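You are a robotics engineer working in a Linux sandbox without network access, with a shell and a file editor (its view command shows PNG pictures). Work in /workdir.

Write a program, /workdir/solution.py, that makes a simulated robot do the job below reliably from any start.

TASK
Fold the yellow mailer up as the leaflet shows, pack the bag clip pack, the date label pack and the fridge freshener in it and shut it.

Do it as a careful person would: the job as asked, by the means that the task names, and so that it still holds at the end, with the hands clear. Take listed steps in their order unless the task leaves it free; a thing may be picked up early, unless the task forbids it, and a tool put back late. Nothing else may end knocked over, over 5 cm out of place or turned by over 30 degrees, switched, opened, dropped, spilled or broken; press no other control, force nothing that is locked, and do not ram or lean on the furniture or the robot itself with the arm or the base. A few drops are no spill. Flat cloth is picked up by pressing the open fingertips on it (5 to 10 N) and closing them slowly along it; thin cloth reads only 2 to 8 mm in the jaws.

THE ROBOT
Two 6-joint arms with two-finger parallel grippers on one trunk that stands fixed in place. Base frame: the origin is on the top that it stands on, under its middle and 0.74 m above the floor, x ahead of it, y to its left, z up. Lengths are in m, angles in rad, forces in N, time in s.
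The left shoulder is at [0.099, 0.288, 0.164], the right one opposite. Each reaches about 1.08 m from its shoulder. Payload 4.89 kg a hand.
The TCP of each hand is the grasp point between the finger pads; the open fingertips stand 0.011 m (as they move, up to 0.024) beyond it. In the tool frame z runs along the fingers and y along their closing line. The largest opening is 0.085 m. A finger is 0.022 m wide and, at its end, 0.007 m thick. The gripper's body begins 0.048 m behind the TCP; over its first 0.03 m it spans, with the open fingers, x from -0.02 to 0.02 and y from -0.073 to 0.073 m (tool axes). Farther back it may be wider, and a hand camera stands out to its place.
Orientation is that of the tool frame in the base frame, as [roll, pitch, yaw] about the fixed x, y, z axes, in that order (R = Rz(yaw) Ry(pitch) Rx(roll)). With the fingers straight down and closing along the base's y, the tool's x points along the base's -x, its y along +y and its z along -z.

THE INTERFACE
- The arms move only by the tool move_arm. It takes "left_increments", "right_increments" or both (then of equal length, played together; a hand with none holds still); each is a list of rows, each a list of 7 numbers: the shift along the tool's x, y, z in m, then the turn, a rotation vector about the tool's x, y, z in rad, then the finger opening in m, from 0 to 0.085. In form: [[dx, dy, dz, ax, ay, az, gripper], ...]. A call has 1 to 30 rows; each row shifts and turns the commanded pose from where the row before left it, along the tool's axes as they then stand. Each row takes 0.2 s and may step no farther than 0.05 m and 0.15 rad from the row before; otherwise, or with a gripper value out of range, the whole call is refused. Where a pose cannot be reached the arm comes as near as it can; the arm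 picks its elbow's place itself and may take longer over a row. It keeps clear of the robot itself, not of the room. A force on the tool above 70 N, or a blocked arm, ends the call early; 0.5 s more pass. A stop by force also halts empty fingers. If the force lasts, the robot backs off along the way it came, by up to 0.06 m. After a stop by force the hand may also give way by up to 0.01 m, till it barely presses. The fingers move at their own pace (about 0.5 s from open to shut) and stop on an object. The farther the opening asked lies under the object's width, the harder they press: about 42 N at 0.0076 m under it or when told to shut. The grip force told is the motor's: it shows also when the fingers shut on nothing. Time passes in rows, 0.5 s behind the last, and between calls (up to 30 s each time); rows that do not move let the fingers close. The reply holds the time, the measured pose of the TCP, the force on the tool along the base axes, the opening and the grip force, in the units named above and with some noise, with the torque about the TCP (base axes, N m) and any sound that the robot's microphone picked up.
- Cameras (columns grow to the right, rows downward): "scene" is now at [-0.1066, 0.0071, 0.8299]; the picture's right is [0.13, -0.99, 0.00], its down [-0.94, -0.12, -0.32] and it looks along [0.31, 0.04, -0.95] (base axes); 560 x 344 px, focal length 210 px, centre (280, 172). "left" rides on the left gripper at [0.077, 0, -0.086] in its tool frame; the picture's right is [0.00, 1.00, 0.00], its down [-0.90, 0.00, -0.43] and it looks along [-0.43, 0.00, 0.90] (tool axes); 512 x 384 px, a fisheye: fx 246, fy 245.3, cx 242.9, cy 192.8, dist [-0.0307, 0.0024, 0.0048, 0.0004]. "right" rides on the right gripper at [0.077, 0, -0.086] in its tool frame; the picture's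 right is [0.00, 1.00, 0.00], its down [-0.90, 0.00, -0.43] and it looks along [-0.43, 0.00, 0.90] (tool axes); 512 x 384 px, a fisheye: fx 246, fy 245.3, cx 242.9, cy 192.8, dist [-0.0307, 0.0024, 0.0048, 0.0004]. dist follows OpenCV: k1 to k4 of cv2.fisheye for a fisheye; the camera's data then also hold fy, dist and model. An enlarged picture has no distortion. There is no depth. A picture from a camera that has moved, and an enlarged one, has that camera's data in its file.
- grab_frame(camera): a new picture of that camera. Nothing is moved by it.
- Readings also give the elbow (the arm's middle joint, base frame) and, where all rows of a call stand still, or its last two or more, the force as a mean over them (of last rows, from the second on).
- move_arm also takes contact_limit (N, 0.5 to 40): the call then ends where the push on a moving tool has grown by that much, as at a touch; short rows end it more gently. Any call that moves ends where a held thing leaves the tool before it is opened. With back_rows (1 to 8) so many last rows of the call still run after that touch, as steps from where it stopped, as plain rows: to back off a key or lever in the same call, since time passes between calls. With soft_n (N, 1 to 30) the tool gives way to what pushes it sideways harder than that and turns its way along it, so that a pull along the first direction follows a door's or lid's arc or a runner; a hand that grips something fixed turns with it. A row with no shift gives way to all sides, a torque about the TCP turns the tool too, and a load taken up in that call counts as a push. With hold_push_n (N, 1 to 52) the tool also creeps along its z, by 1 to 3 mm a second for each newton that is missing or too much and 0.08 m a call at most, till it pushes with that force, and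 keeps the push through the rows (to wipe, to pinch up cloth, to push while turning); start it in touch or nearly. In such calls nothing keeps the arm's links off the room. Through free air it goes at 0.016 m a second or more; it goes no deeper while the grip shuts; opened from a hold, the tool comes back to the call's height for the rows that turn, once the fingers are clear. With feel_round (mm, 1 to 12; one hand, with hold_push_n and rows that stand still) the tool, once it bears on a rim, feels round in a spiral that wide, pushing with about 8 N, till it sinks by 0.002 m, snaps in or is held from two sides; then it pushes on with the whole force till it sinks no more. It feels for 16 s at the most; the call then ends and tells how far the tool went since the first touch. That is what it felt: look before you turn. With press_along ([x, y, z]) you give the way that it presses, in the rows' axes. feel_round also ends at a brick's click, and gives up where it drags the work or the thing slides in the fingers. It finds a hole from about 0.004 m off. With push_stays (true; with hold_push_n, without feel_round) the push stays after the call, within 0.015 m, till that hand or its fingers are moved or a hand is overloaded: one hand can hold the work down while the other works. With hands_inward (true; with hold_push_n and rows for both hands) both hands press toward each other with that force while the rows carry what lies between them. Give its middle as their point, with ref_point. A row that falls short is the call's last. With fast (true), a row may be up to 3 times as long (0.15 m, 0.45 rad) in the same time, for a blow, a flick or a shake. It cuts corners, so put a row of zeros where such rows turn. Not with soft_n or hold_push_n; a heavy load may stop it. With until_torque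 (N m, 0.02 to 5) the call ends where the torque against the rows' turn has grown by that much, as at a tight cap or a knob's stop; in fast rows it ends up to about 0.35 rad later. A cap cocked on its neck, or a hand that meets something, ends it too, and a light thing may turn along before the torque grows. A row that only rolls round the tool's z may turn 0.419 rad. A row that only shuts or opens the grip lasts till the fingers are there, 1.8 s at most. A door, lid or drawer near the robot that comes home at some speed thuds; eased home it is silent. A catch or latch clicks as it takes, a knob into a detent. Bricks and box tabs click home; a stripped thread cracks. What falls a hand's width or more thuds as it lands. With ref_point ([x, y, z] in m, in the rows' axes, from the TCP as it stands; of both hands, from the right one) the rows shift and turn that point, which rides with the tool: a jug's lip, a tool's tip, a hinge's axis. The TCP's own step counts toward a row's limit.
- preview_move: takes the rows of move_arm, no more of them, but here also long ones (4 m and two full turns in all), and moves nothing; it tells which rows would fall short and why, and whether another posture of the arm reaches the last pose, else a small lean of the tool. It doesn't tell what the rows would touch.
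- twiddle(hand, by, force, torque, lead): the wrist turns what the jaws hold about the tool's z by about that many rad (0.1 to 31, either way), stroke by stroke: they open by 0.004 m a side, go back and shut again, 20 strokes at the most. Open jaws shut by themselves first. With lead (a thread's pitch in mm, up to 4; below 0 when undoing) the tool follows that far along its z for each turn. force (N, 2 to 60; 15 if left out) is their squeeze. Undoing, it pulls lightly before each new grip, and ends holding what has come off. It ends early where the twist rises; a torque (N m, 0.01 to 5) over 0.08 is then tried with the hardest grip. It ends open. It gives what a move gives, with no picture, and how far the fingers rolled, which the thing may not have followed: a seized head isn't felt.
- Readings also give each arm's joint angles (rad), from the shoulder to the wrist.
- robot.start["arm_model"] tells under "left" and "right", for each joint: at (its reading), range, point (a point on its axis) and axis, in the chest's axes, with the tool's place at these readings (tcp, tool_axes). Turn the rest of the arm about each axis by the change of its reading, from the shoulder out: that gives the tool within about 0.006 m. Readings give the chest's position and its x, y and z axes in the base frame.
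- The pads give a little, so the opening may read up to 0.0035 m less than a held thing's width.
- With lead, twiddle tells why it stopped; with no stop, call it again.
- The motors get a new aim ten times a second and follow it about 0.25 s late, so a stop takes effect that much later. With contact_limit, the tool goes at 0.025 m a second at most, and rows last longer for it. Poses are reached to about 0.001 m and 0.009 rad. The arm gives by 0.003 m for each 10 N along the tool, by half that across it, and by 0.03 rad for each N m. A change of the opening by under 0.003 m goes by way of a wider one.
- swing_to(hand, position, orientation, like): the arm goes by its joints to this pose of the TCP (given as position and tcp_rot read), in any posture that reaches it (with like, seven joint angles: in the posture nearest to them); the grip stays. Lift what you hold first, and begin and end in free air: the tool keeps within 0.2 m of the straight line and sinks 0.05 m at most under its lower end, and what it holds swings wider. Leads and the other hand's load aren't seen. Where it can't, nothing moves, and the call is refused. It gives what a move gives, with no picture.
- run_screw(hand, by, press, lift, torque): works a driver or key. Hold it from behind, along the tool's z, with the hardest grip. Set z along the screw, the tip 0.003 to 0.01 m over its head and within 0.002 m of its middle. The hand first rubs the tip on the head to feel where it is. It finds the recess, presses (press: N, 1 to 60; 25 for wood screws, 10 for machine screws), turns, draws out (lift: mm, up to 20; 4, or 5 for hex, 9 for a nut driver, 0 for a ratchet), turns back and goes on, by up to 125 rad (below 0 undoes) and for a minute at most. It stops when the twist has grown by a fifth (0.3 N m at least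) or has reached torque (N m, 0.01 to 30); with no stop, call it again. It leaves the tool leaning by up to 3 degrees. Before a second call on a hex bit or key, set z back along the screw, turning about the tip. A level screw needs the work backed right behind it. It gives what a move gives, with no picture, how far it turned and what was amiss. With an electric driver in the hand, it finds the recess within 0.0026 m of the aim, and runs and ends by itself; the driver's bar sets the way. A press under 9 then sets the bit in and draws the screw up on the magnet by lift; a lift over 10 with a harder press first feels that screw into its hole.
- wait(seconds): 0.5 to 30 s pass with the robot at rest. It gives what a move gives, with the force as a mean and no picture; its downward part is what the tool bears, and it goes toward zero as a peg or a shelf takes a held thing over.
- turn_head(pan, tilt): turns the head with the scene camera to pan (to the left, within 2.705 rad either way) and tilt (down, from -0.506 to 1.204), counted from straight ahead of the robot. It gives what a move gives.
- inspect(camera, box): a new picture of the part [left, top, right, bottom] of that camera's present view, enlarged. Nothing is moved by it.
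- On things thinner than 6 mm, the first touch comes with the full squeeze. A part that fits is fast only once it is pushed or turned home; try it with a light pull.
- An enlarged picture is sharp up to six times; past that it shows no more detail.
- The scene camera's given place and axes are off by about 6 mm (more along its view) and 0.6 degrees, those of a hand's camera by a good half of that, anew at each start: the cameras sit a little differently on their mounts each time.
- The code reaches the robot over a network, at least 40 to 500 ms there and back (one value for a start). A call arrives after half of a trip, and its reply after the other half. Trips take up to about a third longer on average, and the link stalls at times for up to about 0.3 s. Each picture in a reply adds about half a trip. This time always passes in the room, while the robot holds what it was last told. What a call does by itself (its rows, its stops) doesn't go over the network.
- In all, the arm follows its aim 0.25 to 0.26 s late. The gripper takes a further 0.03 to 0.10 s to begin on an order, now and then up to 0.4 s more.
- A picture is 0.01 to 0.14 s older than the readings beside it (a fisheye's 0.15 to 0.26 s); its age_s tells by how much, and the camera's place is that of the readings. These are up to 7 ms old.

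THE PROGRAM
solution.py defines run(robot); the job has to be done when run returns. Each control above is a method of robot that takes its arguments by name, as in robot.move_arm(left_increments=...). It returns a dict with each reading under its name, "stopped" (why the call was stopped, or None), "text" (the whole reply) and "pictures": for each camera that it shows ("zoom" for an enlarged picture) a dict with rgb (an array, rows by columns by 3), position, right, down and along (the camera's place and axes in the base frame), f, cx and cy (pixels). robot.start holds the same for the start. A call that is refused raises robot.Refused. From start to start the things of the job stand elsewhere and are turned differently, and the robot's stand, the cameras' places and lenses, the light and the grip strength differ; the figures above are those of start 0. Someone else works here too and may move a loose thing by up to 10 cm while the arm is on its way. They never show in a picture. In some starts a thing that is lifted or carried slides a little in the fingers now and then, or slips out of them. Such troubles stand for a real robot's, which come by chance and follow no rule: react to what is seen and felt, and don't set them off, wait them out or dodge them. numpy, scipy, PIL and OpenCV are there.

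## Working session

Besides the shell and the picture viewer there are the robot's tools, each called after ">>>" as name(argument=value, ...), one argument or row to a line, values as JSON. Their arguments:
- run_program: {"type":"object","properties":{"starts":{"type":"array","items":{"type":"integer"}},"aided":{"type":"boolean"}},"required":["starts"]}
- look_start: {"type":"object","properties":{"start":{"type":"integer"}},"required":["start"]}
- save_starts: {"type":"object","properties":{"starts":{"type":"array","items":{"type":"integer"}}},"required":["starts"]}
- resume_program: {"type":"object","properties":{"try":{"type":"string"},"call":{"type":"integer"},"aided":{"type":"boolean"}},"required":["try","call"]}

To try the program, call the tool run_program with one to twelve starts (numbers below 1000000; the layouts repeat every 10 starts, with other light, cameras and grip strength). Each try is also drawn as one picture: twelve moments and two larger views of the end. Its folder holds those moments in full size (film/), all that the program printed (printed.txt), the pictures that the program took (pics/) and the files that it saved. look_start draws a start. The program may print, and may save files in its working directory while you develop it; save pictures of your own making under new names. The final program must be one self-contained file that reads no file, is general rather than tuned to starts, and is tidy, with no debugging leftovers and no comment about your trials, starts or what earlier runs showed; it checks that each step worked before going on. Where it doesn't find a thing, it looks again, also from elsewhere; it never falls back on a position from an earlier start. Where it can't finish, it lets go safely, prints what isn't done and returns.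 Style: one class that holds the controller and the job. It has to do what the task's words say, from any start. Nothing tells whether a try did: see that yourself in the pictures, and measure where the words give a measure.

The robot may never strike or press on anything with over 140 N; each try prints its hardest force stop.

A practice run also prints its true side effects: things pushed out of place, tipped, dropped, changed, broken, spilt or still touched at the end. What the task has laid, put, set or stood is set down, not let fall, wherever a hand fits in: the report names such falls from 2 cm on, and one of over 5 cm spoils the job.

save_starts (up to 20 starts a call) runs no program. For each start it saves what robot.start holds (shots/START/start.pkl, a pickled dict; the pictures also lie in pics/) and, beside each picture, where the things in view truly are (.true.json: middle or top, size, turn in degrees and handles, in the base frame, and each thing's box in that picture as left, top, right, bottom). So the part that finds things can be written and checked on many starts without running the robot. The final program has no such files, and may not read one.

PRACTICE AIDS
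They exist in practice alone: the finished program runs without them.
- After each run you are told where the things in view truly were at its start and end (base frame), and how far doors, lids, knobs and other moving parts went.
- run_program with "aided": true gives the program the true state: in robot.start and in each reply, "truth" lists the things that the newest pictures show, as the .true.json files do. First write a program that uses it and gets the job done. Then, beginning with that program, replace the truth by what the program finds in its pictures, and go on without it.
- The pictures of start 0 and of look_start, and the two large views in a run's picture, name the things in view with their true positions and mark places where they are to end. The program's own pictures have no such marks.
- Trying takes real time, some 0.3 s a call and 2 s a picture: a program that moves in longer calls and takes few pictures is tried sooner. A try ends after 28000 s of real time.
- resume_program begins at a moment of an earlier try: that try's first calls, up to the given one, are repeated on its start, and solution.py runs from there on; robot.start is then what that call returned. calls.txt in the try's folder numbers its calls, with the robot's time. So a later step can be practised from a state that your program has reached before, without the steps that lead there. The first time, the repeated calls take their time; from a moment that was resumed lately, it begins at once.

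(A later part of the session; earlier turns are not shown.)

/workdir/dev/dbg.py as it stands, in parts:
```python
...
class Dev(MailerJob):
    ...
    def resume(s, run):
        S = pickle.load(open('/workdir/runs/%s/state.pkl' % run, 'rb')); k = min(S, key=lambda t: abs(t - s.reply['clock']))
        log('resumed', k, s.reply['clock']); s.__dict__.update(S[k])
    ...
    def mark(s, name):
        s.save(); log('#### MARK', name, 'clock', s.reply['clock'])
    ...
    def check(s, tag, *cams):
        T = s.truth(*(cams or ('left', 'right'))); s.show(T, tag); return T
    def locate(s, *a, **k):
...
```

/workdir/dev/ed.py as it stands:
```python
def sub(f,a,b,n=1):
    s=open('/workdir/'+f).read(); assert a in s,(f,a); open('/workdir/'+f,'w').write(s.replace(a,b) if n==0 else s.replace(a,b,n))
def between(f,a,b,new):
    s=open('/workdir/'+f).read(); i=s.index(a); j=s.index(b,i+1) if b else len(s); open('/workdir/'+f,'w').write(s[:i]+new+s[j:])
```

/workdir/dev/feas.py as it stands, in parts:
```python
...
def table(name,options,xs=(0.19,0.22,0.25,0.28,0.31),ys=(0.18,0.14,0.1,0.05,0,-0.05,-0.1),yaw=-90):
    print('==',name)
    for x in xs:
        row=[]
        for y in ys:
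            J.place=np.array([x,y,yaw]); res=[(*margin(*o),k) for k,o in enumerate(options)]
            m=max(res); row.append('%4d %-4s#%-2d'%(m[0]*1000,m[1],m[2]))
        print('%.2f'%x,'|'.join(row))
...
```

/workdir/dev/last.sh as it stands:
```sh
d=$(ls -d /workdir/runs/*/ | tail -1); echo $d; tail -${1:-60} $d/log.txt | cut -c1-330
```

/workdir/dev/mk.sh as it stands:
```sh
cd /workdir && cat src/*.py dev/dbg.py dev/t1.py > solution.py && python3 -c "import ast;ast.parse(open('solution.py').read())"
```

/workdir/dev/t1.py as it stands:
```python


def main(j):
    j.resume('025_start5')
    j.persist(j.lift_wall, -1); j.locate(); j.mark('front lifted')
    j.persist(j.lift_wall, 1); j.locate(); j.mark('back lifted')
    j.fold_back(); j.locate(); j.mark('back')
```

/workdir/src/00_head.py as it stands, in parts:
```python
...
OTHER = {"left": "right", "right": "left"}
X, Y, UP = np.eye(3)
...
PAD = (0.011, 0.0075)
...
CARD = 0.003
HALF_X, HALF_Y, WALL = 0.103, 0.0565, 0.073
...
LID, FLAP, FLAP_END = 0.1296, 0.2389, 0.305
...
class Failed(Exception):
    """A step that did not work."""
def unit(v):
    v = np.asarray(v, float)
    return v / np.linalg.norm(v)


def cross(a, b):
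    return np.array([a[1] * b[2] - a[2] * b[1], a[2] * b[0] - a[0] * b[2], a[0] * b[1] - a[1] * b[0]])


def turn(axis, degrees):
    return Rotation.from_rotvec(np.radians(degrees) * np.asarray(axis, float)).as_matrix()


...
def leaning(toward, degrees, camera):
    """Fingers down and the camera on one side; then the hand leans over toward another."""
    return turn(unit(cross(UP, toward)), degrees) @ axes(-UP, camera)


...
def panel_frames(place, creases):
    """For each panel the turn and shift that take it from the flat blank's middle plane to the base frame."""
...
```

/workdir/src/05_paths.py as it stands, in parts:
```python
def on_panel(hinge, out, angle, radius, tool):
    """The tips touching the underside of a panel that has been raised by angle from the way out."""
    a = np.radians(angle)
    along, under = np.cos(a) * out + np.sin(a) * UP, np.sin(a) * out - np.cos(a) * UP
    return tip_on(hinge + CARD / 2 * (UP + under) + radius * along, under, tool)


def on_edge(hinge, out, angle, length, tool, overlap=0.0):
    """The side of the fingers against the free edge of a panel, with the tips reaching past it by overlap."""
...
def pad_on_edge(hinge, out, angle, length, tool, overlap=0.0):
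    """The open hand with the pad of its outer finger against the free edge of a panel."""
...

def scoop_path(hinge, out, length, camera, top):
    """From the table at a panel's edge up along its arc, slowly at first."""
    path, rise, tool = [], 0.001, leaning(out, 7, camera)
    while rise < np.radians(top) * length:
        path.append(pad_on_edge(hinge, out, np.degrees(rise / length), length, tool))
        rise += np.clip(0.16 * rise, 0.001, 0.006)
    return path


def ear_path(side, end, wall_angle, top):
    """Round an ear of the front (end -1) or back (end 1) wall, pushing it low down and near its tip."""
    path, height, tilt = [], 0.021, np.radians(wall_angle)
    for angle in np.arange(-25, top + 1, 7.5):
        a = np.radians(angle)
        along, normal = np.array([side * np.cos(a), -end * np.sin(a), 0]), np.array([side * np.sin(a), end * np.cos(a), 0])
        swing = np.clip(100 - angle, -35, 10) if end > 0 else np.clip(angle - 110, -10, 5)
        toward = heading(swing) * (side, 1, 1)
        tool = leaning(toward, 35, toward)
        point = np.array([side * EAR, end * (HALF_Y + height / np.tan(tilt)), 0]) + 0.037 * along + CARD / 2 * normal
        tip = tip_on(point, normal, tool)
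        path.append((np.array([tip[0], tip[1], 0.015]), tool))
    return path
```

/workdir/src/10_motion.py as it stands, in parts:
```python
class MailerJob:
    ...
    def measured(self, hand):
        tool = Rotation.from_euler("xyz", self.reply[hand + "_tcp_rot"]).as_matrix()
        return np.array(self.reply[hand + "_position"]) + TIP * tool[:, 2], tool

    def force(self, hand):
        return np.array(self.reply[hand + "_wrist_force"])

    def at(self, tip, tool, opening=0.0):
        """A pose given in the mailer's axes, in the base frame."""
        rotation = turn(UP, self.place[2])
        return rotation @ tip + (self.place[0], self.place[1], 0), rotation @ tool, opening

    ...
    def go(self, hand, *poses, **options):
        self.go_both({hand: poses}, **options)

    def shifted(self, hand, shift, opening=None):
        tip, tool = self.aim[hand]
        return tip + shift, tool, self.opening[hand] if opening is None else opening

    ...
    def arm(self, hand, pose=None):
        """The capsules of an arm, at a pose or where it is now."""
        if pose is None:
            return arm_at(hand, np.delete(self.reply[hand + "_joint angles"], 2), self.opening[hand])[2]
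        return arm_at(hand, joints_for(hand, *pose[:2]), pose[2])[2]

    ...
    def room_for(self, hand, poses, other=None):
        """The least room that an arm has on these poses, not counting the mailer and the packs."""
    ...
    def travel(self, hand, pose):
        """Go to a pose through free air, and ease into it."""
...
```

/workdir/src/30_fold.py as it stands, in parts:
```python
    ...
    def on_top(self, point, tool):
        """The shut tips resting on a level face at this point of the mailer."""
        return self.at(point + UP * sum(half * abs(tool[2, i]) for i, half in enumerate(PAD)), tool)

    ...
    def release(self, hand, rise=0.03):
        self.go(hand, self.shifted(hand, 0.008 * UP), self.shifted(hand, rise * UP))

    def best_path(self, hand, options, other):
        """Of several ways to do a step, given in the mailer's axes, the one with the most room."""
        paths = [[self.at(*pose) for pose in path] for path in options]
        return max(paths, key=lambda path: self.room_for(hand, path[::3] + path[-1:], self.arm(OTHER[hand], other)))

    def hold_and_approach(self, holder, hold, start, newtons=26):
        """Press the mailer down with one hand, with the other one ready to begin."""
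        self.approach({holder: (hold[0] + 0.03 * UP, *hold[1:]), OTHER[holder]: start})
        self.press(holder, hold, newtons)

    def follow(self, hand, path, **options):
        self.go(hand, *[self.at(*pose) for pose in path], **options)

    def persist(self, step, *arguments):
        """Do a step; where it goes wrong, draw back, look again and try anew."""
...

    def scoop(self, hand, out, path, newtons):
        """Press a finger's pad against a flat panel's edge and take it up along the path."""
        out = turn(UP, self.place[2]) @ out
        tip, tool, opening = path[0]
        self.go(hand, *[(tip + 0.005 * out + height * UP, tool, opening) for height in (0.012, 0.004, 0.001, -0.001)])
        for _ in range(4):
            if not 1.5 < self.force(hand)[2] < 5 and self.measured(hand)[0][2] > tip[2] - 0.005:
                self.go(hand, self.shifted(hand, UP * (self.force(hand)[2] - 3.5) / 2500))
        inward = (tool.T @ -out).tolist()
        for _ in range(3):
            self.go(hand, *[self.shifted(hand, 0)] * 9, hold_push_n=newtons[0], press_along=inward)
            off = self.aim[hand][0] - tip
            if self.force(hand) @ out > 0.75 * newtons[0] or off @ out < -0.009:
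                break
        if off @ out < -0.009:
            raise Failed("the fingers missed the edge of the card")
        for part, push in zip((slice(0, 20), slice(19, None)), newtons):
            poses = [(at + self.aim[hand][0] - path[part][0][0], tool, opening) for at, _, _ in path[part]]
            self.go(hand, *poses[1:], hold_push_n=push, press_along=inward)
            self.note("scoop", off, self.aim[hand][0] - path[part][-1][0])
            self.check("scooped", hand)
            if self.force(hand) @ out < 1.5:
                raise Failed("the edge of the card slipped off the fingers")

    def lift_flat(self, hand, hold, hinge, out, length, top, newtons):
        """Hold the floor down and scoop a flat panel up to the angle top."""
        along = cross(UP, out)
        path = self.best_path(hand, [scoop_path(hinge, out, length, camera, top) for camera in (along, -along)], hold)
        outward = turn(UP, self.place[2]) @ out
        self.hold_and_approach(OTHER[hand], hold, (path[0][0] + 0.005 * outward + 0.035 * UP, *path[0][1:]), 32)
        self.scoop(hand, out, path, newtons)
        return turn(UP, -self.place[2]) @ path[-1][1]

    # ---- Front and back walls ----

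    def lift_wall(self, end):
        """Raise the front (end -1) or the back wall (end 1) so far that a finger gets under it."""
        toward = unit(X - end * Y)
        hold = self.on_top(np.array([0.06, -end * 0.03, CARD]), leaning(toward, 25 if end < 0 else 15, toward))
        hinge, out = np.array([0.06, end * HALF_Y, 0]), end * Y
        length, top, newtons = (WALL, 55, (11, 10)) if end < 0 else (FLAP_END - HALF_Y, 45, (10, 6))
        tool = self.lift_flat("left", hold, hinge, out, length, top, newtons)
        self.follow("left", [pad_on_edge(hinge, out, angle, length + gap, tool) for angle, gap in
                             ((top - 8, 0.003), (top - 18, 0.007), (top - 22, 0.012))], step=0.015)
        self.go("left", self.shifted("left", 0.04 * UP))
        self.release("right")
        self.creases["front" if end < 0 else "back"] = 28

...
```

```bash
cd /workdir
python3 - <<'E'
import sys; sys.path.insert(0,'dev')
from ed import *
between('src/05_paths.py','def scoop_path','def ear_path','')
between('src/30_fold.py','    def scoop(self','    # ---- Front and back','''    def meet_edge(self, hand, pose, out, newtons):
        """Set the fingers on the table beside a flat panel and press a pad against its edge."""
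        tip, tool, opening = pose
        self.go(hand, *[(tip + 0.005 * out + height * UP, tool, opening) for height in (0.012, 0.004, 0.001, -0.001)])
        for _ in range(4):
            if not 1.5 < self.force(hand)[2] < 5 and self.measured(hand)[0][2] > tip[2] - 0.005:
                self.go(hand, self.shifted(hand, UP * (self.force(hand)[2] - 3.5) / 2500))
        for _ in range(3):
            self.go(hand, *[self.shifted(hand, 0)] * 9, hold_push_n=newtons, press_along=(tool.T @ -out).tolist())
            if (self.aim[hand][0] - tip) @ out < -0.011:
                break
            if self.force(hand) @ out > 0.8 * newtons:
                return
        raise Failed("the fingers missed the edge of the card")

    def scoop(self, hand, hold, hinge, out, length, top, newtons):
        """Hold the floor down, press a pad against a flat panel's edge and take it up to the angle top."""
        along, frame = cross(UP, out), turn(UP, self.place[2])
        angles = np.linspace(0.06 / length, top, 7)
        ways = [[pad_on_edge(hinge, out, angle, length, leaning(out, 7, camera)) for angle in angles] for camera in (along, -along)]
        first = self.best_path(hand, ways, hold)[0]
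        self.hold_and_approach(OTHER[hand], hold, (first[0] + 0.005 * frame @ out + 0.035 * UP, *first[1:]), 32)
        self.meet_edge(hand, first, frame @ out, newtons + 1)
        tool, off = frame.T @ first[1], self.aim[hand][0] - first[0]
        for low, high in zip(angles, angles[1:]):
            shares = np.linspace(0, 1, 13)[1:] ** 1.5 if low == angles[0] else np.array([0.12, 0.3, 0.55, 0.8, 1.0])
            poses = [self.at(*pad_on_edge(hinge, out, low + share * (high - low), length, tool)) for share in shares]
            self.go(hand, *[(tip + off, *rest) for tip, *rest in poses])
            radial = np.cos(np.radians(high)) * frame @ out + np.sin(np.radians(high)) * UP
            if self.force(hand) @ frame @ out < 1.5:
                raise Failed("the edge of the card slipped off the fingers")
            off = off + 0.00012 * (self.force(hand) @ radial - newtons) * frame @ out
        self.check("scooped", hand)
        return tool

''')
sub('src/30_fold.py',"(WALL, 55, (11, 10)) if end < 0 else (FLAP_END - HALF_Y, 45, (10, 6))","(WALL, 55, 11) if end < 0 else (FLAP_END - HALF_Y, 50, 8)")
sub('src/30_fold.py',"self.lift_flat(","self.scoop(")
E
sh dev/mk.sh
```

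```text
(no output)
```

>>> resume_program(
  try="025_start5",
  call=40,
  aided=true,
)

```text
start 5: the program ran to its end; ended at 238 s after 74 calls; force stops 0; side effects: kit box is still touched; picture: runs/033_start5/film.png
truly, at the start (base frame, m): yellow mailer middle [0.193, -0.019, 0.002], turned -72.0 degrees; bag clip pack middle [0.088, 0.272, 0.009], turned -177.0 degrees; yellow mailer inside top [0.197, -0.018, 0.003], turned -72.0 degrees; date label pack middle [0.251, 0.233, 0.008], turned -133.0 degrees; fridge freshener middle [0.109, -0.266, 0.009], turned -61.0 degrees; yellow mailer right lid wing middle [0.405, -0.077, 0.002], turned to 0.0 degrees (shut 90.0, open 0.0); yellow mailer tuck flap middle [0.453, 0.063, 0.002], turned to -0.0 degrees (shut 90.0, open 0.0); yellow mailer lid middle [0.369, 0.037, 0.002], turned to -0.0 degrees (shut 90.0, open 0.0); yellow mailer right back ear middle [0.318, -0.111, 0.002], turned to 0.0 degrees (shut 90.0, open 0.0); yellow mailer back wall middle [0.282, 0.009, 0.002], turned to -0.0 degrees (shut 90.0, open 0.0); yellow mailer left lid wing middle [0.333, 0.15, 0.002], turned to 0.0 degrees (shut 90.0, open 0.0); yellow mailer right wall top middle [0.248, -0.19, 0.002], turned to 0.0 degrees (shut 90.0, open 0.0); yellow mailer right outer wall middle [0.236, -0.152, 0.002], turned to -0.0 degrees (shut 90.0, open 0.0); yellow mailer right inner wall middle [0.26, -0.228, 0.002], turned to 0.0 degrees (shut 90.0, open 0.0); mailer leaflet middle [0.427, -0.448, 0.133], turned -101.0 degrees; yellow mailer left back ear middle [0.243, 0.128, 0.002], turned to 0.0 degrees (shut 90.0, open 0.0)
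truly, at the end (base frame, m): yellow mailer middle [0.191, 0.177, 0.002], turned -89.0 degrees; bag clip pack middle [-0.035, 0.237, 0.009], turned -176.0 degrees; yellow mailer inside top [0.195, 0.177, 0.003], turned -89.0 degrees; date label pack middle [-0.015, -0.114, 0.008], turned -135.0 degrees; fridge freshener middle [0.109, -0.266, 0.009], turned -61.0 degrees; yellow mailer right front ear middle [0.104, 0.051, 0.016], turned to 0.1 degrees (shut 90.0, open 0.0); yellow mailer front wall middle [0.101, 0.176, 0.016], turned to 24.0 degrees (shut 90.0, open 0.0); yellow mailer right outer wall middle [0.192, 0.037, 0.002], turned to 0.0 degrees (shut 90.0, open 0.0); yellow mailer right wall top middle [0.193, -0.003, 0.002], turned to -0.2 degrees (shut 90.0, open 0.0); yellow mailer tuck flap middle [0.463, 0.18, 0.002], turned to 0.3 degrees (shut 90.0, open 0.0); yellow mailer right back ear middle [0.284, 0.053, 0.002], turned to 0.1 degrees (shut 90.0, open 0.0); yellow mailer back wall middle [0.284, 0.178, 0.002], turned to 0.1 degrees (shut 90.0, open 0.0); yellow mailer right lid wing middle [0.376, 0.06, 0.002], turned to 0.0 degrees (shut 90.0, open 0.0); yellow mailer lid middle [0.375, 0.179, 0.002], turned to -0.2 degrees (shut 90.0, open 0.0); yellow mailer right inner wall middle [0.194, -0.042, 0.002], turned to 0.1 degrees (shut 90.0, open 0.0); yellow mailer left front ear middle [0.1, 0.301, 0.016], turned to 0.0 degrees (shut 90.0, open 0.0)
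truly, parts that move: yellow mailer right lid wing turns from 90 (shut) to 0 (open) degrees: 0 at the start, 0 to 0.1 on the way, 0 at the end; yellow mailer tuck flap turns from 90 (shut) to 0 (open) degrees: -0 at the start, -0.3 to 4.9 on the way, 0.3 at the end; yellow mailer lid turns from 90 (shut) to 0 (open) degrees: -0 at the start, -0.2 to 10.3 on the way, -0.2 at the end; yellow mailer right back ear turns from 90 (shut) to 0 (open) degrees: 0 at the start, 0 to 0.1 on the way, 0.1 at the end; yellow mailer back wall turns from 90 (shut) to 0 (open) degrees: -0 at the start, -0 to 8.3 on the way, 0.1 at the end; yellow mailer left lid wing turns from 90 (shut) to 0 (open) degrees: 0 at the start, 0 to 0.1 on the way, -0 at the end; yellow mailer right wall top turns from 90 (shut) to 0 (open) degrees: 0 at the start, -0.2 to 0 on the way, -0.2 at the end; yellow mailer right outer wall turns from 90 (shut) to 0 (open) degrees: -0 at the start, -0 to 0.1 on the way, 0 at the end
FAIL Failed('the edge of the card slipped off the fingers')
```

```bash
cd /workdir; sh dev/last.sh 100 | grep -v "travel\|press" | cut -c1-150 | head -60
```

```text
/workdir/runs/033_start5/
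resumed 97.0 97.0
111.7 meet_edge l [  59 -109    0] e [-0.7  0.2  0.1] F [0 0 1] w50 H[ 6 -7 31] 
112.8 meet_edge l [  59 -109    0] e [0.  0.  1.1] F [-1 -1  4] w50 H[ 6 -7 31] 
115.5 meet_edge l [  60 -102   -1] e [0.2 7.6 0.2] F [-1 -8  4] w52 H[ 5 -4 29] 
118.1 meet_edge l [  59 -100   -1] e [-0.7  0.1  1.5] F [ -3 -10   5] w52 H[ 3  1 28] 
121.4 scoop l [ 59 -99   9] e [-0.3 -1.5  0.2] F [-3 -9  0] w51 H[ 3  1 28] 
123.3 scoop l [ 59 -97  20] e [-0.4 -1.9 -0.4] F [  0 -10  -2] w52 H[ 3  1 28] 
125.2 scoop l [ 59 -92  32] e [-0.8 -1.9  0.5] F [-1 -9  0] w52 H[ 3  3 28] 
127.1 scoop l [ 59 -86  42] e [-0.3 -2.2  1.1] F [-1 -9  2] w52 H[ 3  2 28] 
129.0 scoop l [ 59 -77  53] e [-0.3 -0.8  3.2] F [ 1 -7  3] w51 H[ 2  1 27] 
130.9 scoop l [ 59 -68  60] e [-0.2 -0.7  3. ] F [ 1 -9  6] w52 H[ 2  3 28] 
  TRUTH scooped M[-1.  3.  2.]/-89.0/t0 front=54
133.1 lift_wall l [  60 -104   48] e [ 0.3 -0.3  1.6] F [0 0 1] w50 H[ 2  3 26] 
134.2 lift_wall l [  61 -103   89] e [0.5 0.7 0.9] F [0 0 0] w50 H[ 2  2 28] 
135.5 release r [59 33 26] e [-0.8  3.4  2.8] F [ 0  0 -1] w0  
  TRUTH locate M[0. 3. 2.]/-89.0/t0 front=24
#### MARK front lifted clock 135.5
152.7 meet_edge l [ 61 284   1] e [ 1.3 -1.3  0.5] F [0 0 0] w50 H[ 6  1 30] 
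153.8 meet_edge l [ 61 284   0] e [0.  0.2 0.9] F [ 0 -1  3] w50 H[ 5  0 29] 
156.5 meet_edge l [ 61 279   0] e [-0.1 -4.7  0.5] F [-1  9 -1] w51 H[ 6  0 28] 
159.8 scoop l [ 61 276  36] e [-0.4  0.8  0.5] F [0 5 0] w51 H[ 6 -1 30] 
161.7 scoop l [ 61 267  70] e [-0.7  0.1 -0.6] F [-2  6  1] w51 H[ 5  0 29] 
163.6 scoop l [ 61 253 103] e [-0.3 -1.  -1.5] F [0 0 0] w49 H[ 5 -1 29] 
  note RETRY the edge of the card slipped off the fingers
164.8 draw_back l [ 61 256 120] e [0.3 1.1 0.4] F [-1  1  0] w49 H[ 4 -1 29] 
167.6 draw_back r [ 85 -52 116] e [2.1 1.8 0.7] F [0 1 0] w0  
  TRUTH locate M[-0. -2.  2.]/-89.0/t0 front=24
178.2 meet_edge l [ 60 286   0] e [0.1 0.7 0.2] F [0 0 1] w49 H[ 5  0 31] 
179.3 meet_edge l [ 60 285   0] e [-0.1 -0.4  0.8] F [1 1 3] w50 H[ 5 -1 31] 
182.0 meet_edge l [ 60 280   0] e [ 0.1 -6.   0.7] F [ 0 10  0] w52 H[ 5 -2 32] 
185.3 scoop l [ 59 276  37] e [-0.8  0.8  0.9] F [-1  5  0] w51 H[ 3 -2 31] 
187.2 scoop l [ 59 268  71] e [-0.9  0.1  0.2] F [0 5 1] w51 H[ 3 -3 32] 
189.1 scoop l [ 60 254 103] e [-0.4 -0.6 -1.8] F [1 0 0] w50 H[ 4 -2 32] 
  note RETRY the edge of the card slipped off the fingers
190.4 draw_back l [ 58 257 121] e [-1.9  0.9  1.5] F [ 0  0 -1] w50 H[ 3 -3 31] 
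193.1 draw_back r [ 83 -54 118] e [-0.4 -0.1  2.1] F [1 0 0] w0  
  TRUTH locate M[ 1. -1.  2.]/-89.0/t0 front=24
203.6 meet_edge l [ 60 284   0] e [ 0.4 -1.  -0.2] F [ 0 -1  3] w50 H[ 7 -3 30] 
206.3 meet_edge l [ 60 279   0] e [ 0.  -5.3 -0.6] F [ 0 10  0] w52 H[ 7 -2 30] 
209.7 scoop l [ 60 277  36] e [-0.3  1.1  1.3] F [0 8 1] w51 H[ 7 -2 30] 
211.6 scoop l [ 60 268  71] e [0.1 0.2 0.5] F [1 5 0] w51 H[ 7 -3 29] 
213.4 scoop l [ 61 255 104] e [ 1.2 -0.1  0.3] F [1 0 1] w50 H[ 6 -3 30] 
  note RETRY the edge of the card slipped off the fingers
214.7 draw_back l [ 61 257 119] e [-0.2  0.7 -0.5] F [0 1 0] w50 H[ 6 -3 30] 
217.6 draw_back r [ 83 -51 114] e [ 0.3  2.1 -1.5] F [-1  0  0] w0  
  TRUTH locate M[-1.  0.  2.]/-89.0/t0 front=24
227.9 meet_edge l [ 61 285   0] e [ 1.3  0.4 -0.3] F [-1  0  4] w50 H[ 3 -3 29] 
230.6 meet_edge l [ 61 279   0] e [ 0.9 -5.5 -0.3] F [0 8 1] w52 H[ 3 -4 29] 
234.0 scoop l [ 60 276  35] e [-0.5  0.6 -0.3] F [-1  7  0] w51 H[ 4 -4 29] 
235.8 scoop l [ 61 268  70] e [ 0.5  0.  -0.5] F [-1  7  2] w51 H[ 2 -5 29] 
237.7 scoop l [ 61 254 104] e [-0.3 -1.3 -0.2] F [0 0 0] w50 H[ 3 -4 29] 
FAIL Failed('the edge of the card slipped off the fingers') [('main', 973), ('persist', 784), ('lift_wall', 840), ('scoop', 827)]
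```

```bash
cd /workdir; python3 - <<'E'
import sys; sys.path.insert(0,'dev')
from ed import *
between('src/30_fold.py','    def scoop(self',None,'''    def scoop(self, hand, hold, hinge, out, length, newtons, bow, leans):
        """Hold the floor down, press a pad against a flat panel's edge and take it up to 50 degrees.

        A panel with creases in it bows and so gets shorter by bow. Returns the hand's pose for any angle.
        """
        def way(camera):
            return lambda angle, overlap=0.0, gap=0.0: pad_on_edge(
                hinge, out, angle, length + gap, leaning(out, np.interp(angle, (9, 50), leans), camera), overlap)

        along, frame = cross(UP, out), turn(UP, self.place[2])
        angles, outward = np.linspace(0.06 / length, 50, 7), frame @ out
        pose = max(way(along), way(-along), key=lambda pose: self.room_for(
            hand, [self.at(*pose(angle)) for angle in angles], self.arm(OTHER[hand], hold)))
        first = self.at(*pose(angles[0]))
        self.hold_and_approach(OTHER[hand], hold, (first[0] + 0.005 * outward + 0.035 * UP, *first[1:]), 32)
        self.meet_edge(hand, first, outward, max(10, newtons + 1))
        off = self.aim[hand][0] - first[0]
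        for low, high in zip(angles, angles[1:]):
            shares = np.linspace(0, 1, 13)[1:] ** 1.5 if low == angles[0] else np.array([0.12, 0.3, 0.55, 0.8, 1.0])
            poses = [self.at(*pose(angle, gap=-bow * min(1, angle / 33))) for angle in low + shares * (high - low)]
            self.go(hand, *[(tip + off, *rest) for tip, *rest in poses])
            if high < 20 and self.force(hand) @ outward < 1.8:
                raise Failed("the edge of the card slipped off the fingers")
            radial = np.cos(np.radians(high)) * outward + np.sin(np.radians(high)) * UP
            off = off + 0.00012 * (self.force(hand) @ radial - newtons) * outward
        self.check("scooped", hand)
        return pose

    # ---- Front and back walls ----

    def lift_wall(self, end):
        """Raise the front (end -1) or the back wall (end 1) so far that a finger gets under it."""
        toward = unit(X - end * Y)
        hold = self.on_top(np.array([0.06, -end * 0.03, CARD]), leaning(toward, 25 if end < 0 else 20, toward))
        hinge, out = np.array([0.06, end * HALF_Y, 0]), end * Y
        if end < 0:
            pose = self.scoop("left", hold, hinge, out, WALL, 10, 0.0, (7, 20))
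            self.follow("left", [pose(angle, 0.008) for angle in (58, 66, 72, 72, 60, 48, 36)] + [pose(30, 0.008, 0.012)], step=0.008)
        else:
            pose = self.scoop("left", hold, hinge, out, FLAP_END - HALF_Y, 5, 0.005, (7, 32))
            self.follow("left", [pose(angle, 0.018) for angle in (57, 65, 75, 85, 85, 75, 65, 55, 45, 37)] + [pose(33, 0.018, 0.012)], step=0.02)
        self.go("left", self.shifted("left", 0.05 * UP))
        self.release("right")
        self.creases["front" if end < 0 else "back"] = 35

    def hold_side(self, side=1):
        return self.on_top(np.array([side * 0.165, 0, CARD]), leaning(side * X, 15, side * X))

    def fold_back(self):
        hinge, length = np.array([0.05, HALF_Y, 0]), FLAP_END - HALF_Y
        start = self.creases["back"] + 0.7 * self.creases["lid"]

        def tool(angle):
            return leaning(Y, np.interp(angle, (25, 65), (10, 35)), -Y)

        self.hold_and_approach("right", self.hold_side(), self.at(on_edge(hinge, Y, start, length + 0.015, tool(start), 0.035), tool(start)))
        self.follow("left", [(on_edge(hinge, Y, angle, length, tool(angle), 0.028), tool(angle)) for angle in np.arange(start, 62, 8)] +
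                    [(on_panel(hinge, Y, angle, radius, tool(angle)), tool(angle)) for angle, radius in
                     ((68, 0.215), (78, 0.215), (88, 0.205), (98, 0.19))], step=0.02)
        self.check("up", "left")
        self.follow("left", [(on_panel(hinge, Y, angle, radius, tool(angle)), tool(angle)) for angle, radius in
                             ((104, 0.15), (108, 0.11), (110, 0.06))], step=0.02)
        self.check("down", "left")
        for top in (130, 145, 158):
            self.follow("left", [(on_panel(hinge, Y, angle, 0.06, tool(angle)), tool(angle)) for angle in (top - 7, top, top)], step=0.008)
            self.check("over", "left")
        self.follow("left", [(on_panel(hinge, Y, angle, 0.06, tool(angle)), tool(angle)) for angle in (140, 125, 110, 100)], step=0.015)
        self.follow("left", [(on_panel(hinge, Y, angle, radius, tool(angle)), tool(angle)) for angle, radius in
                             ((98, 0.11), (92, 0.17), (84, 0.21), (72, 0.22), (62, 0.24), (58, 0.29))], step=0.025)
        self.creases["back"] = 82

    def fold_front(self):
        hinge, tool = np.array([0.05, -HALF_Y, 0]), leaning(-Y, 30, -Y)
        start = self.creases["front"]
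        self.travel("left", self.at(on_edge(hinge, -Y, start, WALL + 0.015, tool, 0.014), tool))
        self.follow("left", [(on_edge(hinge, -Y, angle, WALL, tool, 0.014), tool) for angle in np.arange(start, 60, 10)] +
                    [(on_panel(hinge, -Y, angle, 0.06, tool), tool) for angle in range(65, 116, 10)], step=0.01)
        for top in (130, 145, 158):
            self.follow("left", [(on_panel(hinge, -Y, angle, 0.06, tool), tool) for angle in (top - 7, top, top)], step=0.008)
            self.check("over", "left")
        self.follow("left", [(on_panel(hinge, -Y, angle, 0.06, tool), tool) for angle in (140, 125, 110, 95, 80, 68)], step=0.012)
        self.go("left", self.shifted("left", 0.06 * UP))
        self.release("right")
        self.creases["front"] = 82
''')
E
cat > dev/t1.py <<'E'


def main(j):
    j.resume('033_start5')
    j.persist(j.lift_wall, 1); j.locate(); j.mark('back lifted')
    j.fold_back(); j.locate(); j.mark('back')
    j.fold_front(); j.locate(); j.mark('front')
E
sh dev/mk.sh;  grep " 135.5" runs/033_start5/calls.txt
```

```text
58 135.5 s move_arm
```

>>> resume_program(
  try="033_start5",
  call=58,
  aided=true,
)

```text
start 5: the program ran to its end; ended at 186 s after 21 calls; force stops 1, the hardest at 70 N; side effects: none; picture: runs/034_start5/film.png
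truly, at the start (base frame, m): yellow mailer middle [0.193, -0.019, 0.002], turned -72.0 degrees; bag clip pack middle [0.088, 0.272, 0.009], turned -177.0 degrees; yellow mailer inside top [0.197, -0.018, 0.003], turned -72.0 degrees; date label pack middle [0.251, 0.233, 0.008], turned -133.0 degrees; fridge freshener middle [0.109, -0.266, 0.009], turned -61.0 degrees; yellow mailer right lid wing middle [0.405, -0.077, 0.002], turned to 0.0 degrees (shut 90.0, open 0.0); yellow mailer tuck flap middle [0.453, 0.063, 0.002], turned to -0.0 degrees (shut 90.0, open 0.0); yellow mailer lid middle [0.369, 0.037, 0.002], turned to -0.0 degrees (shut 90.0, open 0.0); yellow mailer right back ear middle [0.318, -0.111, 0.002], turned to 0.0 degrees (shut 90.0, open 0.0); yellow mailer back wall middle [0.282, 0.009, 0.002], turned to -0.0 degrees (shut 90.0, open 0.0); yellow mailer left lid wing middle [0.333, 0.15, 0.002], turned to 0.0 degrees (shut 90.0, open 0.0); yellow mailer right wall top middle [0.248, -0.19, 0.002], turned to 0.0 degrees (shut 90.0, open 0.0); yellow mailer right outer wall middle [0.236, -0.152, 0.002], turned to -0.0 degrees (shut 90.0, open 0.0); yellow mailer right inner wall middle [0.26, -0.228, 0.002], turned to 0.0 degrees (shut 90.0, open 0.0); mailer leaflet middle [0.427, -0.448, 0.133], turned -101.0 degrees; yellow mailer left back ear middle [0.243, 0.128, 0.002], turned to 0.0 degrees (shut 90.0, open 0.0)
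truly, at the end (base frame, m): yellow mailer middle [0.192, 0.178, 0.002], turned -90.0 degrees; bag clip pack middle [-0.035, 0.237, 0.009], turned -176.0 degrees; yellow mailer inside top [0.196, 0.178, 0.003], turned -90.0 degrees; date label pack middle [-0.015, -0.114, 0.008], turned -135.0 degrees; fridge freshener middle [0.109, -0.266, 0.009], turned -61.0 degrees; yellow mailer right wall top middle [0.194, -0.002, 0.002], turned to -0.1 degrees (shut 90.0, open 0.0); yellow mailer tuck flap middle [0.465, 0.18, 0.006], turned to -0.1 degrees (shut 90.0, open 0.0); yellow mailer right outer wall middle [0.193, 0.038, 0.002], turned to 0.1 degrees (shut 90.0, open 0.0); yellow mailer right inner wall middle [0.194, -0.041, 0.002], turned to 0.1 degrees (shut 90.0, open 0.0); yellow mailer right front ear middle [0.105, 0.052, 0.016], turned to 0.1 degrees (shut 90.0, open 0.0); yellow mailer right back ear middle [0.285, 0.054, 0.002], turned to 0.1 degrees (shut 90.0, open 0.0); yellow mailer lid middle [0.377, 0.179, 0.003], turned to 1.9 degrees (shut 90.0, open 0.0); yellow mailer right lid wing middle [0.377, 0.06, 0.004], turned to 1.2 degrees (shut 90.0, open 0.0); yellow mailer front wall middle [0.103, 0.177, 0.016], turned to 24.0 degrees (shut 90.0, open 0.0); yellow mailer back wall middle [0.286, 0.179, 0.002], turned to -0.0 degrees (shut 90.0, open 0.0); yellow mailer left lid wing middle [0.375, 0.299, 0.004], turned to 0.9 degrees (shut 90.0, open 0.0)
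truly, parts that move: yellow mailer right lid wing turns from 90 (shut) to 0 (open) degrees: 0 at the start, 0 to 1.2 on the way, 1.2 at the end; yellow mailer tuck flap turns from 90 (shut) to 0 (open) degrees: -0 at the start, -0.1 to 8.4 on the way, -0.1 at the end; yellow mailer lid turns from 90 (shut) to 0 (open) degrees: -0 at the start, -0 to 16.4 on the way, 1.9 at the end; yellow mailer right back ear turns from 90 (shut) to 0 (open) degrees: 0 at the start, 0 to 0.1 on the way, 0.1 at the end; yellow mailer back wall turns from 90 (shut) to 0 (open) degrees: -0 at the start, -0 to 10.8 on the way, -0 at the end; yellow mailer left lid wing turns from 90 (shut) to 0 (open) degrees: 0 at the start, 0 to 0.9 on the way, 0.9 at the end; yellow mailer right wall top turns from 90 (shut) to 0 (open) degrees: 0 at the start, -0.1 to 0 on the way, -0.1 at the end; yellow mailer right outer wall turns from 90 (shut) to 0 (open) degrees: -0 at the start, -0 to 0.1 on the way, 0.1 at the end
FAIL Failed('a move was stopped: stopped in row 17 (left hand): the force on the tool passed its limit at 70 N (the readings are from after the stop); the commanded pose is now the measured one')
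```

```bash
cd /workdir; sh dev/last.sh 100 | grep -v "travel\|press" | cut -c1-150 | head -60
```

```text
/workdir/runs/034_start5/
resumed 135.5 135.5
151.7 meet_edge l [ 61 285   0] e [ 0.9 -0.3  0. ] F [-1  0  5] w50 H[ 8  1 28] 
154.4 meet_edge l [ 61 277   0] e [ 0.8 -7.3 -0.3] F [ 0 10  0] w52 H[ 5 -2 27] 
157.7 scoop l [ 62 274  37] e [1.  1.9 1.3] F [-2  9  0] w52 H[ 5 -3 29] 
159.6 scoop l [ 61 264  74] e [-0.   0.5  2.3] F [0 7 2] w52 H[ 2 -4 27] 
161.4 scoop l [ 60 251 108] e [-0.6  0.6  0.6] F [-1  7  2] w52 H[ 2 -4 27] 
163.3 scoop l [ 61 233 138] e [ 0.3 -0.  -1. ] F [ 0  0 -1] w50 H[ 3 -4 27] 
165.2 scoop l [ 60 213 169] e [-0.5  0.8 -0.7] F [ 0  1 -1] w50 H[ 3 -4 28] 
167.1 scoop l [ 61 186 197] e [ 0.5 -1.4  0.8] F [ 1 -1  0] w50 H[ 2 -3 27] 
  TRUTH scooped M[-1. -2.  2.]/-90.0/t0 front=24 lid=2
174.0 lift_wall l [ 61 245 132] e [ 0.9 -0.2  0.6] F [-1  0  0] w50 H[ 2 -3 26] 
175.3 lift_wall l [ 60 245 181] e [-0.7  0.7 -1.1] F [ 0  0 -1] w50 H[ 2 -3 26] 
176.6 release r [ 60 -29  24] e [0.5 0.6 1.1] F [-1  0  0] w0  
  TRUTH locate M[-1. -2.  2.]/-90.0/t0 front=24
#### MARK back lifted clock 176.6
```

```bash
cd /workdir
python3 - <<'E'
import sys; sys.path.insert(0,'dev')
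from ed import *
between('src/30_fold.py','    def meet_edge(self',None,'''    def lean_on(self, hand, out, newtons, most):
        """Creep inward till the fingers push with this force; an edge has to be met within most."""
        tip, tool = self.aim[hand]
        for _ in range(3):
            self.go(hand, *[self.shifted(hand, 0)] * 9, hold_push_n=newtons, press_along=(tool.T @ -out).tolist())
            if (tip - self.aim[hand][0]) @ out > most:
                break
            if self.force(hand) @ out > 0.75 * newtons:
                return
        raise Failed("the fingers missed the edge of the card")

    def scoop(self, hand, hold, hinge, out, length, top):
        """Take a flat panel's edge up by the friction of a pad, so that it stays a little off the table."""
        along, frame = cross(UP, out), turn(UP, self.place[2])
        angles, outward = np.linspace(0.06 / length, top, 5), frame @ out
        ways = [[pad_on_edge(hinge, out, angle, length, leaning(out, 6, camera)) for angle in angles] for camera in (along, -along)]
        tip, tool, opening = self.best_path(hand, ways, hold)[0]
        self.hold_and_approach(OTHER[hand], hold, (tip + 0.005 * outward + 0.035 * UP, tool, opening), 32)
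        self.go(hand, *[(tip + 0.005 * outward + height * UP, tool, opening) for height in (0.012, 0.004, 0.001, -0.001)])
        for _ in range(4):
            if not 1.5 < self.force(hand)[2] < 5 and self.measured(hand)[0][2] > tip[2] - 0.005:
                self.go(hand, self.shifted(hand, UP * (self.force(hand)[2] - 3.5) / 2500))
        self.lean_on(hand, outward, 12, 0.016)
        off = self.aim[hand][0] - tip
        for low, high in zip(angles, angles[1:]):
            shares = np.linspace(0, 1, 11)[1:] ** 1.5 if low == angles[0] else np.array([0.12, 0.3, 0.55, 0.8, 1.0])
            poses = [self.at(*pad_on_edge(hinge, out, angle, length, frame.T @ tool)) for angle in low + shares * (high - low)]
            self.go(hand, *[(at + off, tool, opening) for at, _, _ in poses])
            if self.force(hand) @ outward < 1.8:
                raise Failed("the edge of the card slipped off the fingers")
            radial = np.cos(np.radians(high)) * outward + np.sin(np.radians(high)) * UP
            off = off + 0.00015 * (self.force(hand) @ radial - 11) * outward
        self.check("scooped", hand)
        self.go(hand, self.shifted(hand, 0.008 * outward), self.shifted(hand, 0.025 * outward + 0.02 * UP))
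        self.release(OTHER[hand])

    def free_edge(self, panel, point, hinge, out):
        """Angle and distance from a crease to the underside of a free edge, as the card now stands."""
        rotation, shift = panel_frames((0, 0, 0), self.creases)[panel]
        chord = rotation @ point + shift - hinge - CARD / 2 * UP
        return np.degrees(np.arctan2(chord[2], chord @ out)), np.hypot(chord[2], chord @ out)

    def under_edge(self, hinge, out, angle, length, tool):
        """How far the tips can reach past an edge and still clear the table."""
        room = on_edge(hinge, out, angle, length, tool)[2] - PAD[0] * abs(tool[2, 0]) - 0.002
        if room < 0.003:
            raise Failed("the card lies too flat for a finger to get under it")
        return min(0.022, room / -tool[2, 2])

    # ---- Front and back walls ----

    def scoop_end(self, end):
        """Lift the edge of the front wall (end -1) or of the tuck flap (end 1) off the table."""
        hold = self.on_top(np.array([0.06, 0.03, CARD]), leaning(unit(X + Y), 25, unit(X + Y)))
        length, top = (WALL, 48) if end < 0 else (FLAP_END - LID, 27)
        self.scoop("left", hold, np.array([0.06, -HALF_Y if end < 0 else LID, 0]), end * Y, length, top)
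        self.creases.update({"front": 20} if end < 0 else {"lid": 6})

    def hold_side(self, side=1):
        return self.on_top(np.array([side * 0.165, 0, CARD]), leaning(side * X, 15, side * X))

    def fold_back(self):
        hinge = np.array([0.055, HALF_Y, 0])
        start, length = self.free_edge("flap", FLAP_END * Y, hinge, Y)

        def tool(angle):
            return leaning(Y, np.interp(angle, (20, 65), (8, 35)), -Y)

        overlap = self.under_edge(hinge, Y, start, length, tool(start))
        first = self.at(on_edge(hinge, Y, start, length, tool(start), overlap), tool(start))
        outward = turn(UP, self.place[2]) @ Y
        self.hold_and_approach("right", self.hold_side(), (first[0] + 0.008 * outward + 0.04 * UP, *first[1:]))
        self.go("left", *[(first[0] + 0.008 * outward + height * UP, *first[1:]) for height in (0.008, 0)])
        self.lean_on("left", outward, 5, 0.03)
        off = self.aim["left"][0] - first[0]
        for part in np.split(np.linspace(0, 1, 31)[1:] ** 1.3, 3):
            poses = [self.at(on_edge(hinge, Y, angle, length - 0.005 * min(1, (angle - start) / 25), tool(angle),
                                     overlap + 0.012 * np.clip((angle - 35) / 20, 0, 1)), tool(angle)) for angle in start + (60 - start) * part]
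            self.go("left", *[(tip + off, *rest) for tip, *rest in poses])
            self.check("rising", "left")
        self.follow("left", [(on_panel(hinge, Y, angle, radius, tool(angle)), tool(angle)) for angle, radius in
                             ((68, 0.215), (78, 0.215), (88, 0.205), (98, 0.19))], step=0.02)
        self.check("up", "left")
        self.follow("left", [(on_panel(hinge, Y, angle, radius, tool(angle)), tool(angle)) for angle, radius in
                             ((104, 0.15), (108, 0.11), (110, 0.06))], step=0.02)
        self.check("down", "left")
        for top in (130, 145, 158):
            self.follow("left", [(on_panel(hinge, Y, angle, 0.06, tool(angle)), tool(angle)) for angle in (top - 7, top, top)], step=0.008)
            self.check("over", "left")
        self.follow("left", [(on_panel(hinge, Y, angle, 0.06, tool(angle)), tool(angle)) for angle in (140, 125, 110, 100)], step=0.015)
        self.follow("left", [(on_panel(hinge, Y, angle, radius, tool(angle)), tool(angle)) for angle, radius in
                             ((98, 0.11), (92, 0.17), (84, 0.21), (72, 0.22), (62, 0.24), (58, 0.29))], step=0.025)
        self.creases["back"] = 82

    def fold_front(self):
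        hinge, tool = np.array([0.05, -HALF_Y, 0]), leaning(-Y, 30, -Y)
        start = self.creases["front"]
        overlap = min(0.014, self.under_edge(hinge, -Y, start, WALL, tool))
        first = on_edge(hinge, -Y, start, WALL, tool, overlap) - 0.012 * Y
        self.travel("left", self.at(first + 0.04 * UP, tool))
        self.follow("left", [(first, tool)] + [(on_edge(hinge, -Y, angle, WALL - 0.002, tool, overlap), tool) for angle in np.arange(start, 60, 8)] +
                    [(on_panel(hinge, -Y, angle, 0.06, tool), tool) for angle in range(65, 116, 10)], step=0.01)
        for top in (130, 145, 158):
            self.follow("left", [(on_panel(hinge, -Y, angle, 0.06, tool), tool) for angle in (top - 7, top, top)], step=0.008)
            self.check("over", "left")
        self.follow("left", [(on_panel(hinge, -Y, angle, 0.06, tool), tool) for angle in (140, 125, 110, 95, 80, 68)], step=0.012)
        self.go("left", self.shifted("left", 0.06 * UP))
        self.release("right")
        self.creases["front"] = 82
''')
E
cat > dev/t1.py <<'E'


def main(j):
    j.resume('033_start5')
    j.persist(j.scoop_end, 1); j.locate(); j.mark('back lifted')
    j.fold_back(); j.locate(); j.mark('back')
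    if j.creases['back'] < 50: return
    j.fold_front(); j.locate(); j.mark('front')
E
sh dev/mk.sh
```

```text
(no output)
```

>>> resume_program(
  try="033_start5",
  call=58,
  aided=true,
)

```text
start 5: the program ran to its end; ended at 165 s after 17 calls; force stops 0; side effects: none; picture: runs/035_start5/film.png
truly, at the start (base frame, m): yellow mailer middle [0.193, -0.019, 0.002], turned -72.0 degrees; bag clip pack middle [0.088, 0.272, 0.009], turned -177.0 degrees; yellow mailer inside top [0.197, -0.018, 0.003], turned -72.0 degrees; date label pack middle [0.251, 0.233, 0.008], turned -133.0 degrees; fridge freshener middle [0.109, -0.266, 0.009], turned -61.0 degrees; yellow mailer right lid wing middle [0.405, -0.077, 0.002], turned to 0.0 degrees (shut 90.0, open 0.0); yellow mailer tuck flap middle [0.453, 0.063, 0.002], turned to -0.0 degrees (shut 90.0, open 0.0); yellow mailer lid middle [0.369, 0.037, 0.002], turned to -0.0 degrees (shut 90.0, open 0.0); yellow mailer right back ear middle [0.318, -0.111, 0.002], turned to 0.0 degrees (shut 90.0, open 0.0); yellow mailer back wall middle [0.282, 0.009, 0.002], turned to -0.0 degrees (shut 90.0, open 0.0); yellow mailer left lid wing middle [0.333, 0.15, 0.002], turned to 0.0 degrees (shut 90.0, open 0.0); yellow mailer right wall top middle [0.248, -0.19, 0.002], turned to 0.0 degrees (shut 90.0, open 0.0); yellow mailer right outer wall middle [0.236, -0.152, 0.002], turned to -0.0 degrees (shut 90.0, open 0.0); yellow mailer right inner wall middle [0.26, -0.228, 0.002], turned to 0.0 degrees (shut 90.0, open 0.0); mailer leaflet middle [0.427, -0.448, 0.133], turned -101.0 degrees; yellow mailer left back ear middle [0.243, 0.128, 0.002], turned to 0.0 degrees (shut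 90.0, open 0.0)
truly, at the end (base frame, m): yellow mailer middle [0.193, 0.178, 0.002], turned -90.0 degrees; bag clip pack middle [-0.035, 0.237, 0.009], turned -176.0 degrees; yellow mailer inside top [0.197, 0.178, 0.003], turned -90.0 degrees; date label pack middle [-0.015, -0.114, 0.008], turned -135.0 degrees; fridge freshener middle [0.109, -0.266, 0.009], turned -61.0 degrees; yellow mailer right back ear middle [0.286, 0.053, 0.002], turned to 0.1 degrees (shut 90.0, open 0.0); yellow mailer right outer wall middle [0.194, 0.038, 0.002], turned to 0.0 degrees (shut 90.0, open 0.0); yellow mailer back wall middle [0.286, 0.178, 0.002], turned to 0.1 degrees (shut 90.0, open 0.0); yellow mailer right wall top middle [0.195, -0.002, 0.002], turned to -0.1 degrees (shut 90.0, open 0.0); yellow mailer tuck flap middle [0.466, 0.18, 0.002], turned to 0.5 degrees (shut 90.0, open 0.0); yellow mailer right front ear middle [0.106, 0.052, 0.016], turned to 0.1 degrees (shut 90.0, open 0.0); yellow mailer front wall middle [0.104, 0.177, 0.016], turned to 24.0 degrees (shut 90.0, open 0.0); yellow mailer right lid wing middle [0.378, 0.06, 0.002], turned to 0.1 degrees (shut 90.0, open 0.0); yellow mailer right inner wall middle [0.195, -0.041, 0.002], turned to 0.1 degrees (shut 90.0, open 0.0); yellow mailer lid middle [0.378, 0.179, 0.002], turned to -0.1 degrees (shut 90.0, open 0.0); yellow mailer left back ear middle [0.284, 0.304, 0.002], turned to 0.2 degrees (shut 90.0, open 0.0)
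truly, parts that move: yellow mailer right lid wing turns from 90 (shut) to 0 (open) degrees: 0 at the start, 0 to 0.1 on the way, 0.1 at the end; yellow mailer tuck flap turns from 90 (shut) to 0 (open) degrees: -0 at the start, -0 to 10.8 on the way, 0.5 at the end; yellow mailer lid turns from 90 (shut) to 0 (open) degrees: -0 at the start, -0.2 to 15.5 on the way, -0.1 at the end; yellow mailer right back ear turns from 90 (shut) to 0 (open) degrees: 0 at the start, 0 to 0.1 on the way, 0.1 at the end; yellow mailer back wall turns from 90 (shut) to 0 (open) degrees: -0 at the start, -0 to 4.8 on the way, 0.1 at the end; yellow mailer left lid wing turns from 90 (shut) to 0 (open) degrees: 0 at the start, 0 to 0 on the way, 0 at the end; yellow mailer right wall top turns from 90 (shut) to 0 (open) degrees: 0 at the start, -0.1 to 0 on the way, -0.1 at the end; yellow mailer right outer wall turns from 90 (shut) to 0 (open) degrees: -0 at the start, -0 to -0 on the way, 0 at the end
FAIL Failed('the card lies too flat for a finger to get under it')
```

```bash
cd /workdir; sh dev/last.sh 100 | grep -v "travel\|press" | cut -c1-150 | head -60
```

```text
/workdir/runs/035_start5/
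resumed 135.5 135.5
147.6 scoop l [ 60 284   0] e [ 0.1 -0.7  0.1] F [0 0 5] w50 H[ 7 -4 30] 
148.6 scoop l [ 60 285   0] e [-0.1 -0.3 -0.6] F [ 0 -2  3] w50 H[ 6 -3 29] 
151.3 lean_on l [ 59 279  -1] e [-0.9 -6.1 -1. ] F [-1 12  0] w52 H[ 6 -3 29] 
154.3 scoop l [ 58 277  20] e [-0.9  1.7  0.1] F [-2  9  0] w52 H[ 2 -3 30] 
156.2 scoop l [ 59 274  40] e [-0.8  1.6  0.3] F [-2 11  1] w52 H[ 4 -4 30] 
158.1 scoop l [ 59 269  60] e [-0.3  2.4  0.2] F [-1 10  2] w51 H[ 3 -4 29] 
160.0 scoop l [ 59 261  78] e [-0.1  3.2 -0.3] F [-2 10  2] w52 H[ 3 -4 29] 
  TRUTH scooped M[-1. -1.  2.]/-90.0/t0 flap=11 back=5 lid=16 front=24
161.8 scoop l [ 58 281  97] e [-1.7 -1.5 -0.8] F [ 1  0 -1] w50 H[ 3 -4 29] 
163.1 release r [59 28 25] e [-1.1 -1.8  0.4] F [0 0 1] w0  
  TRUTH locate M[-1. -1.  2.]/-90.0/t0 front=24
#### MARK back lifted clock 163.1
FAIL Failed('the card lies too flat for a finger to get under it') [('main', 1010), ('fold_back', 865), ('under_edge', 843)]
```

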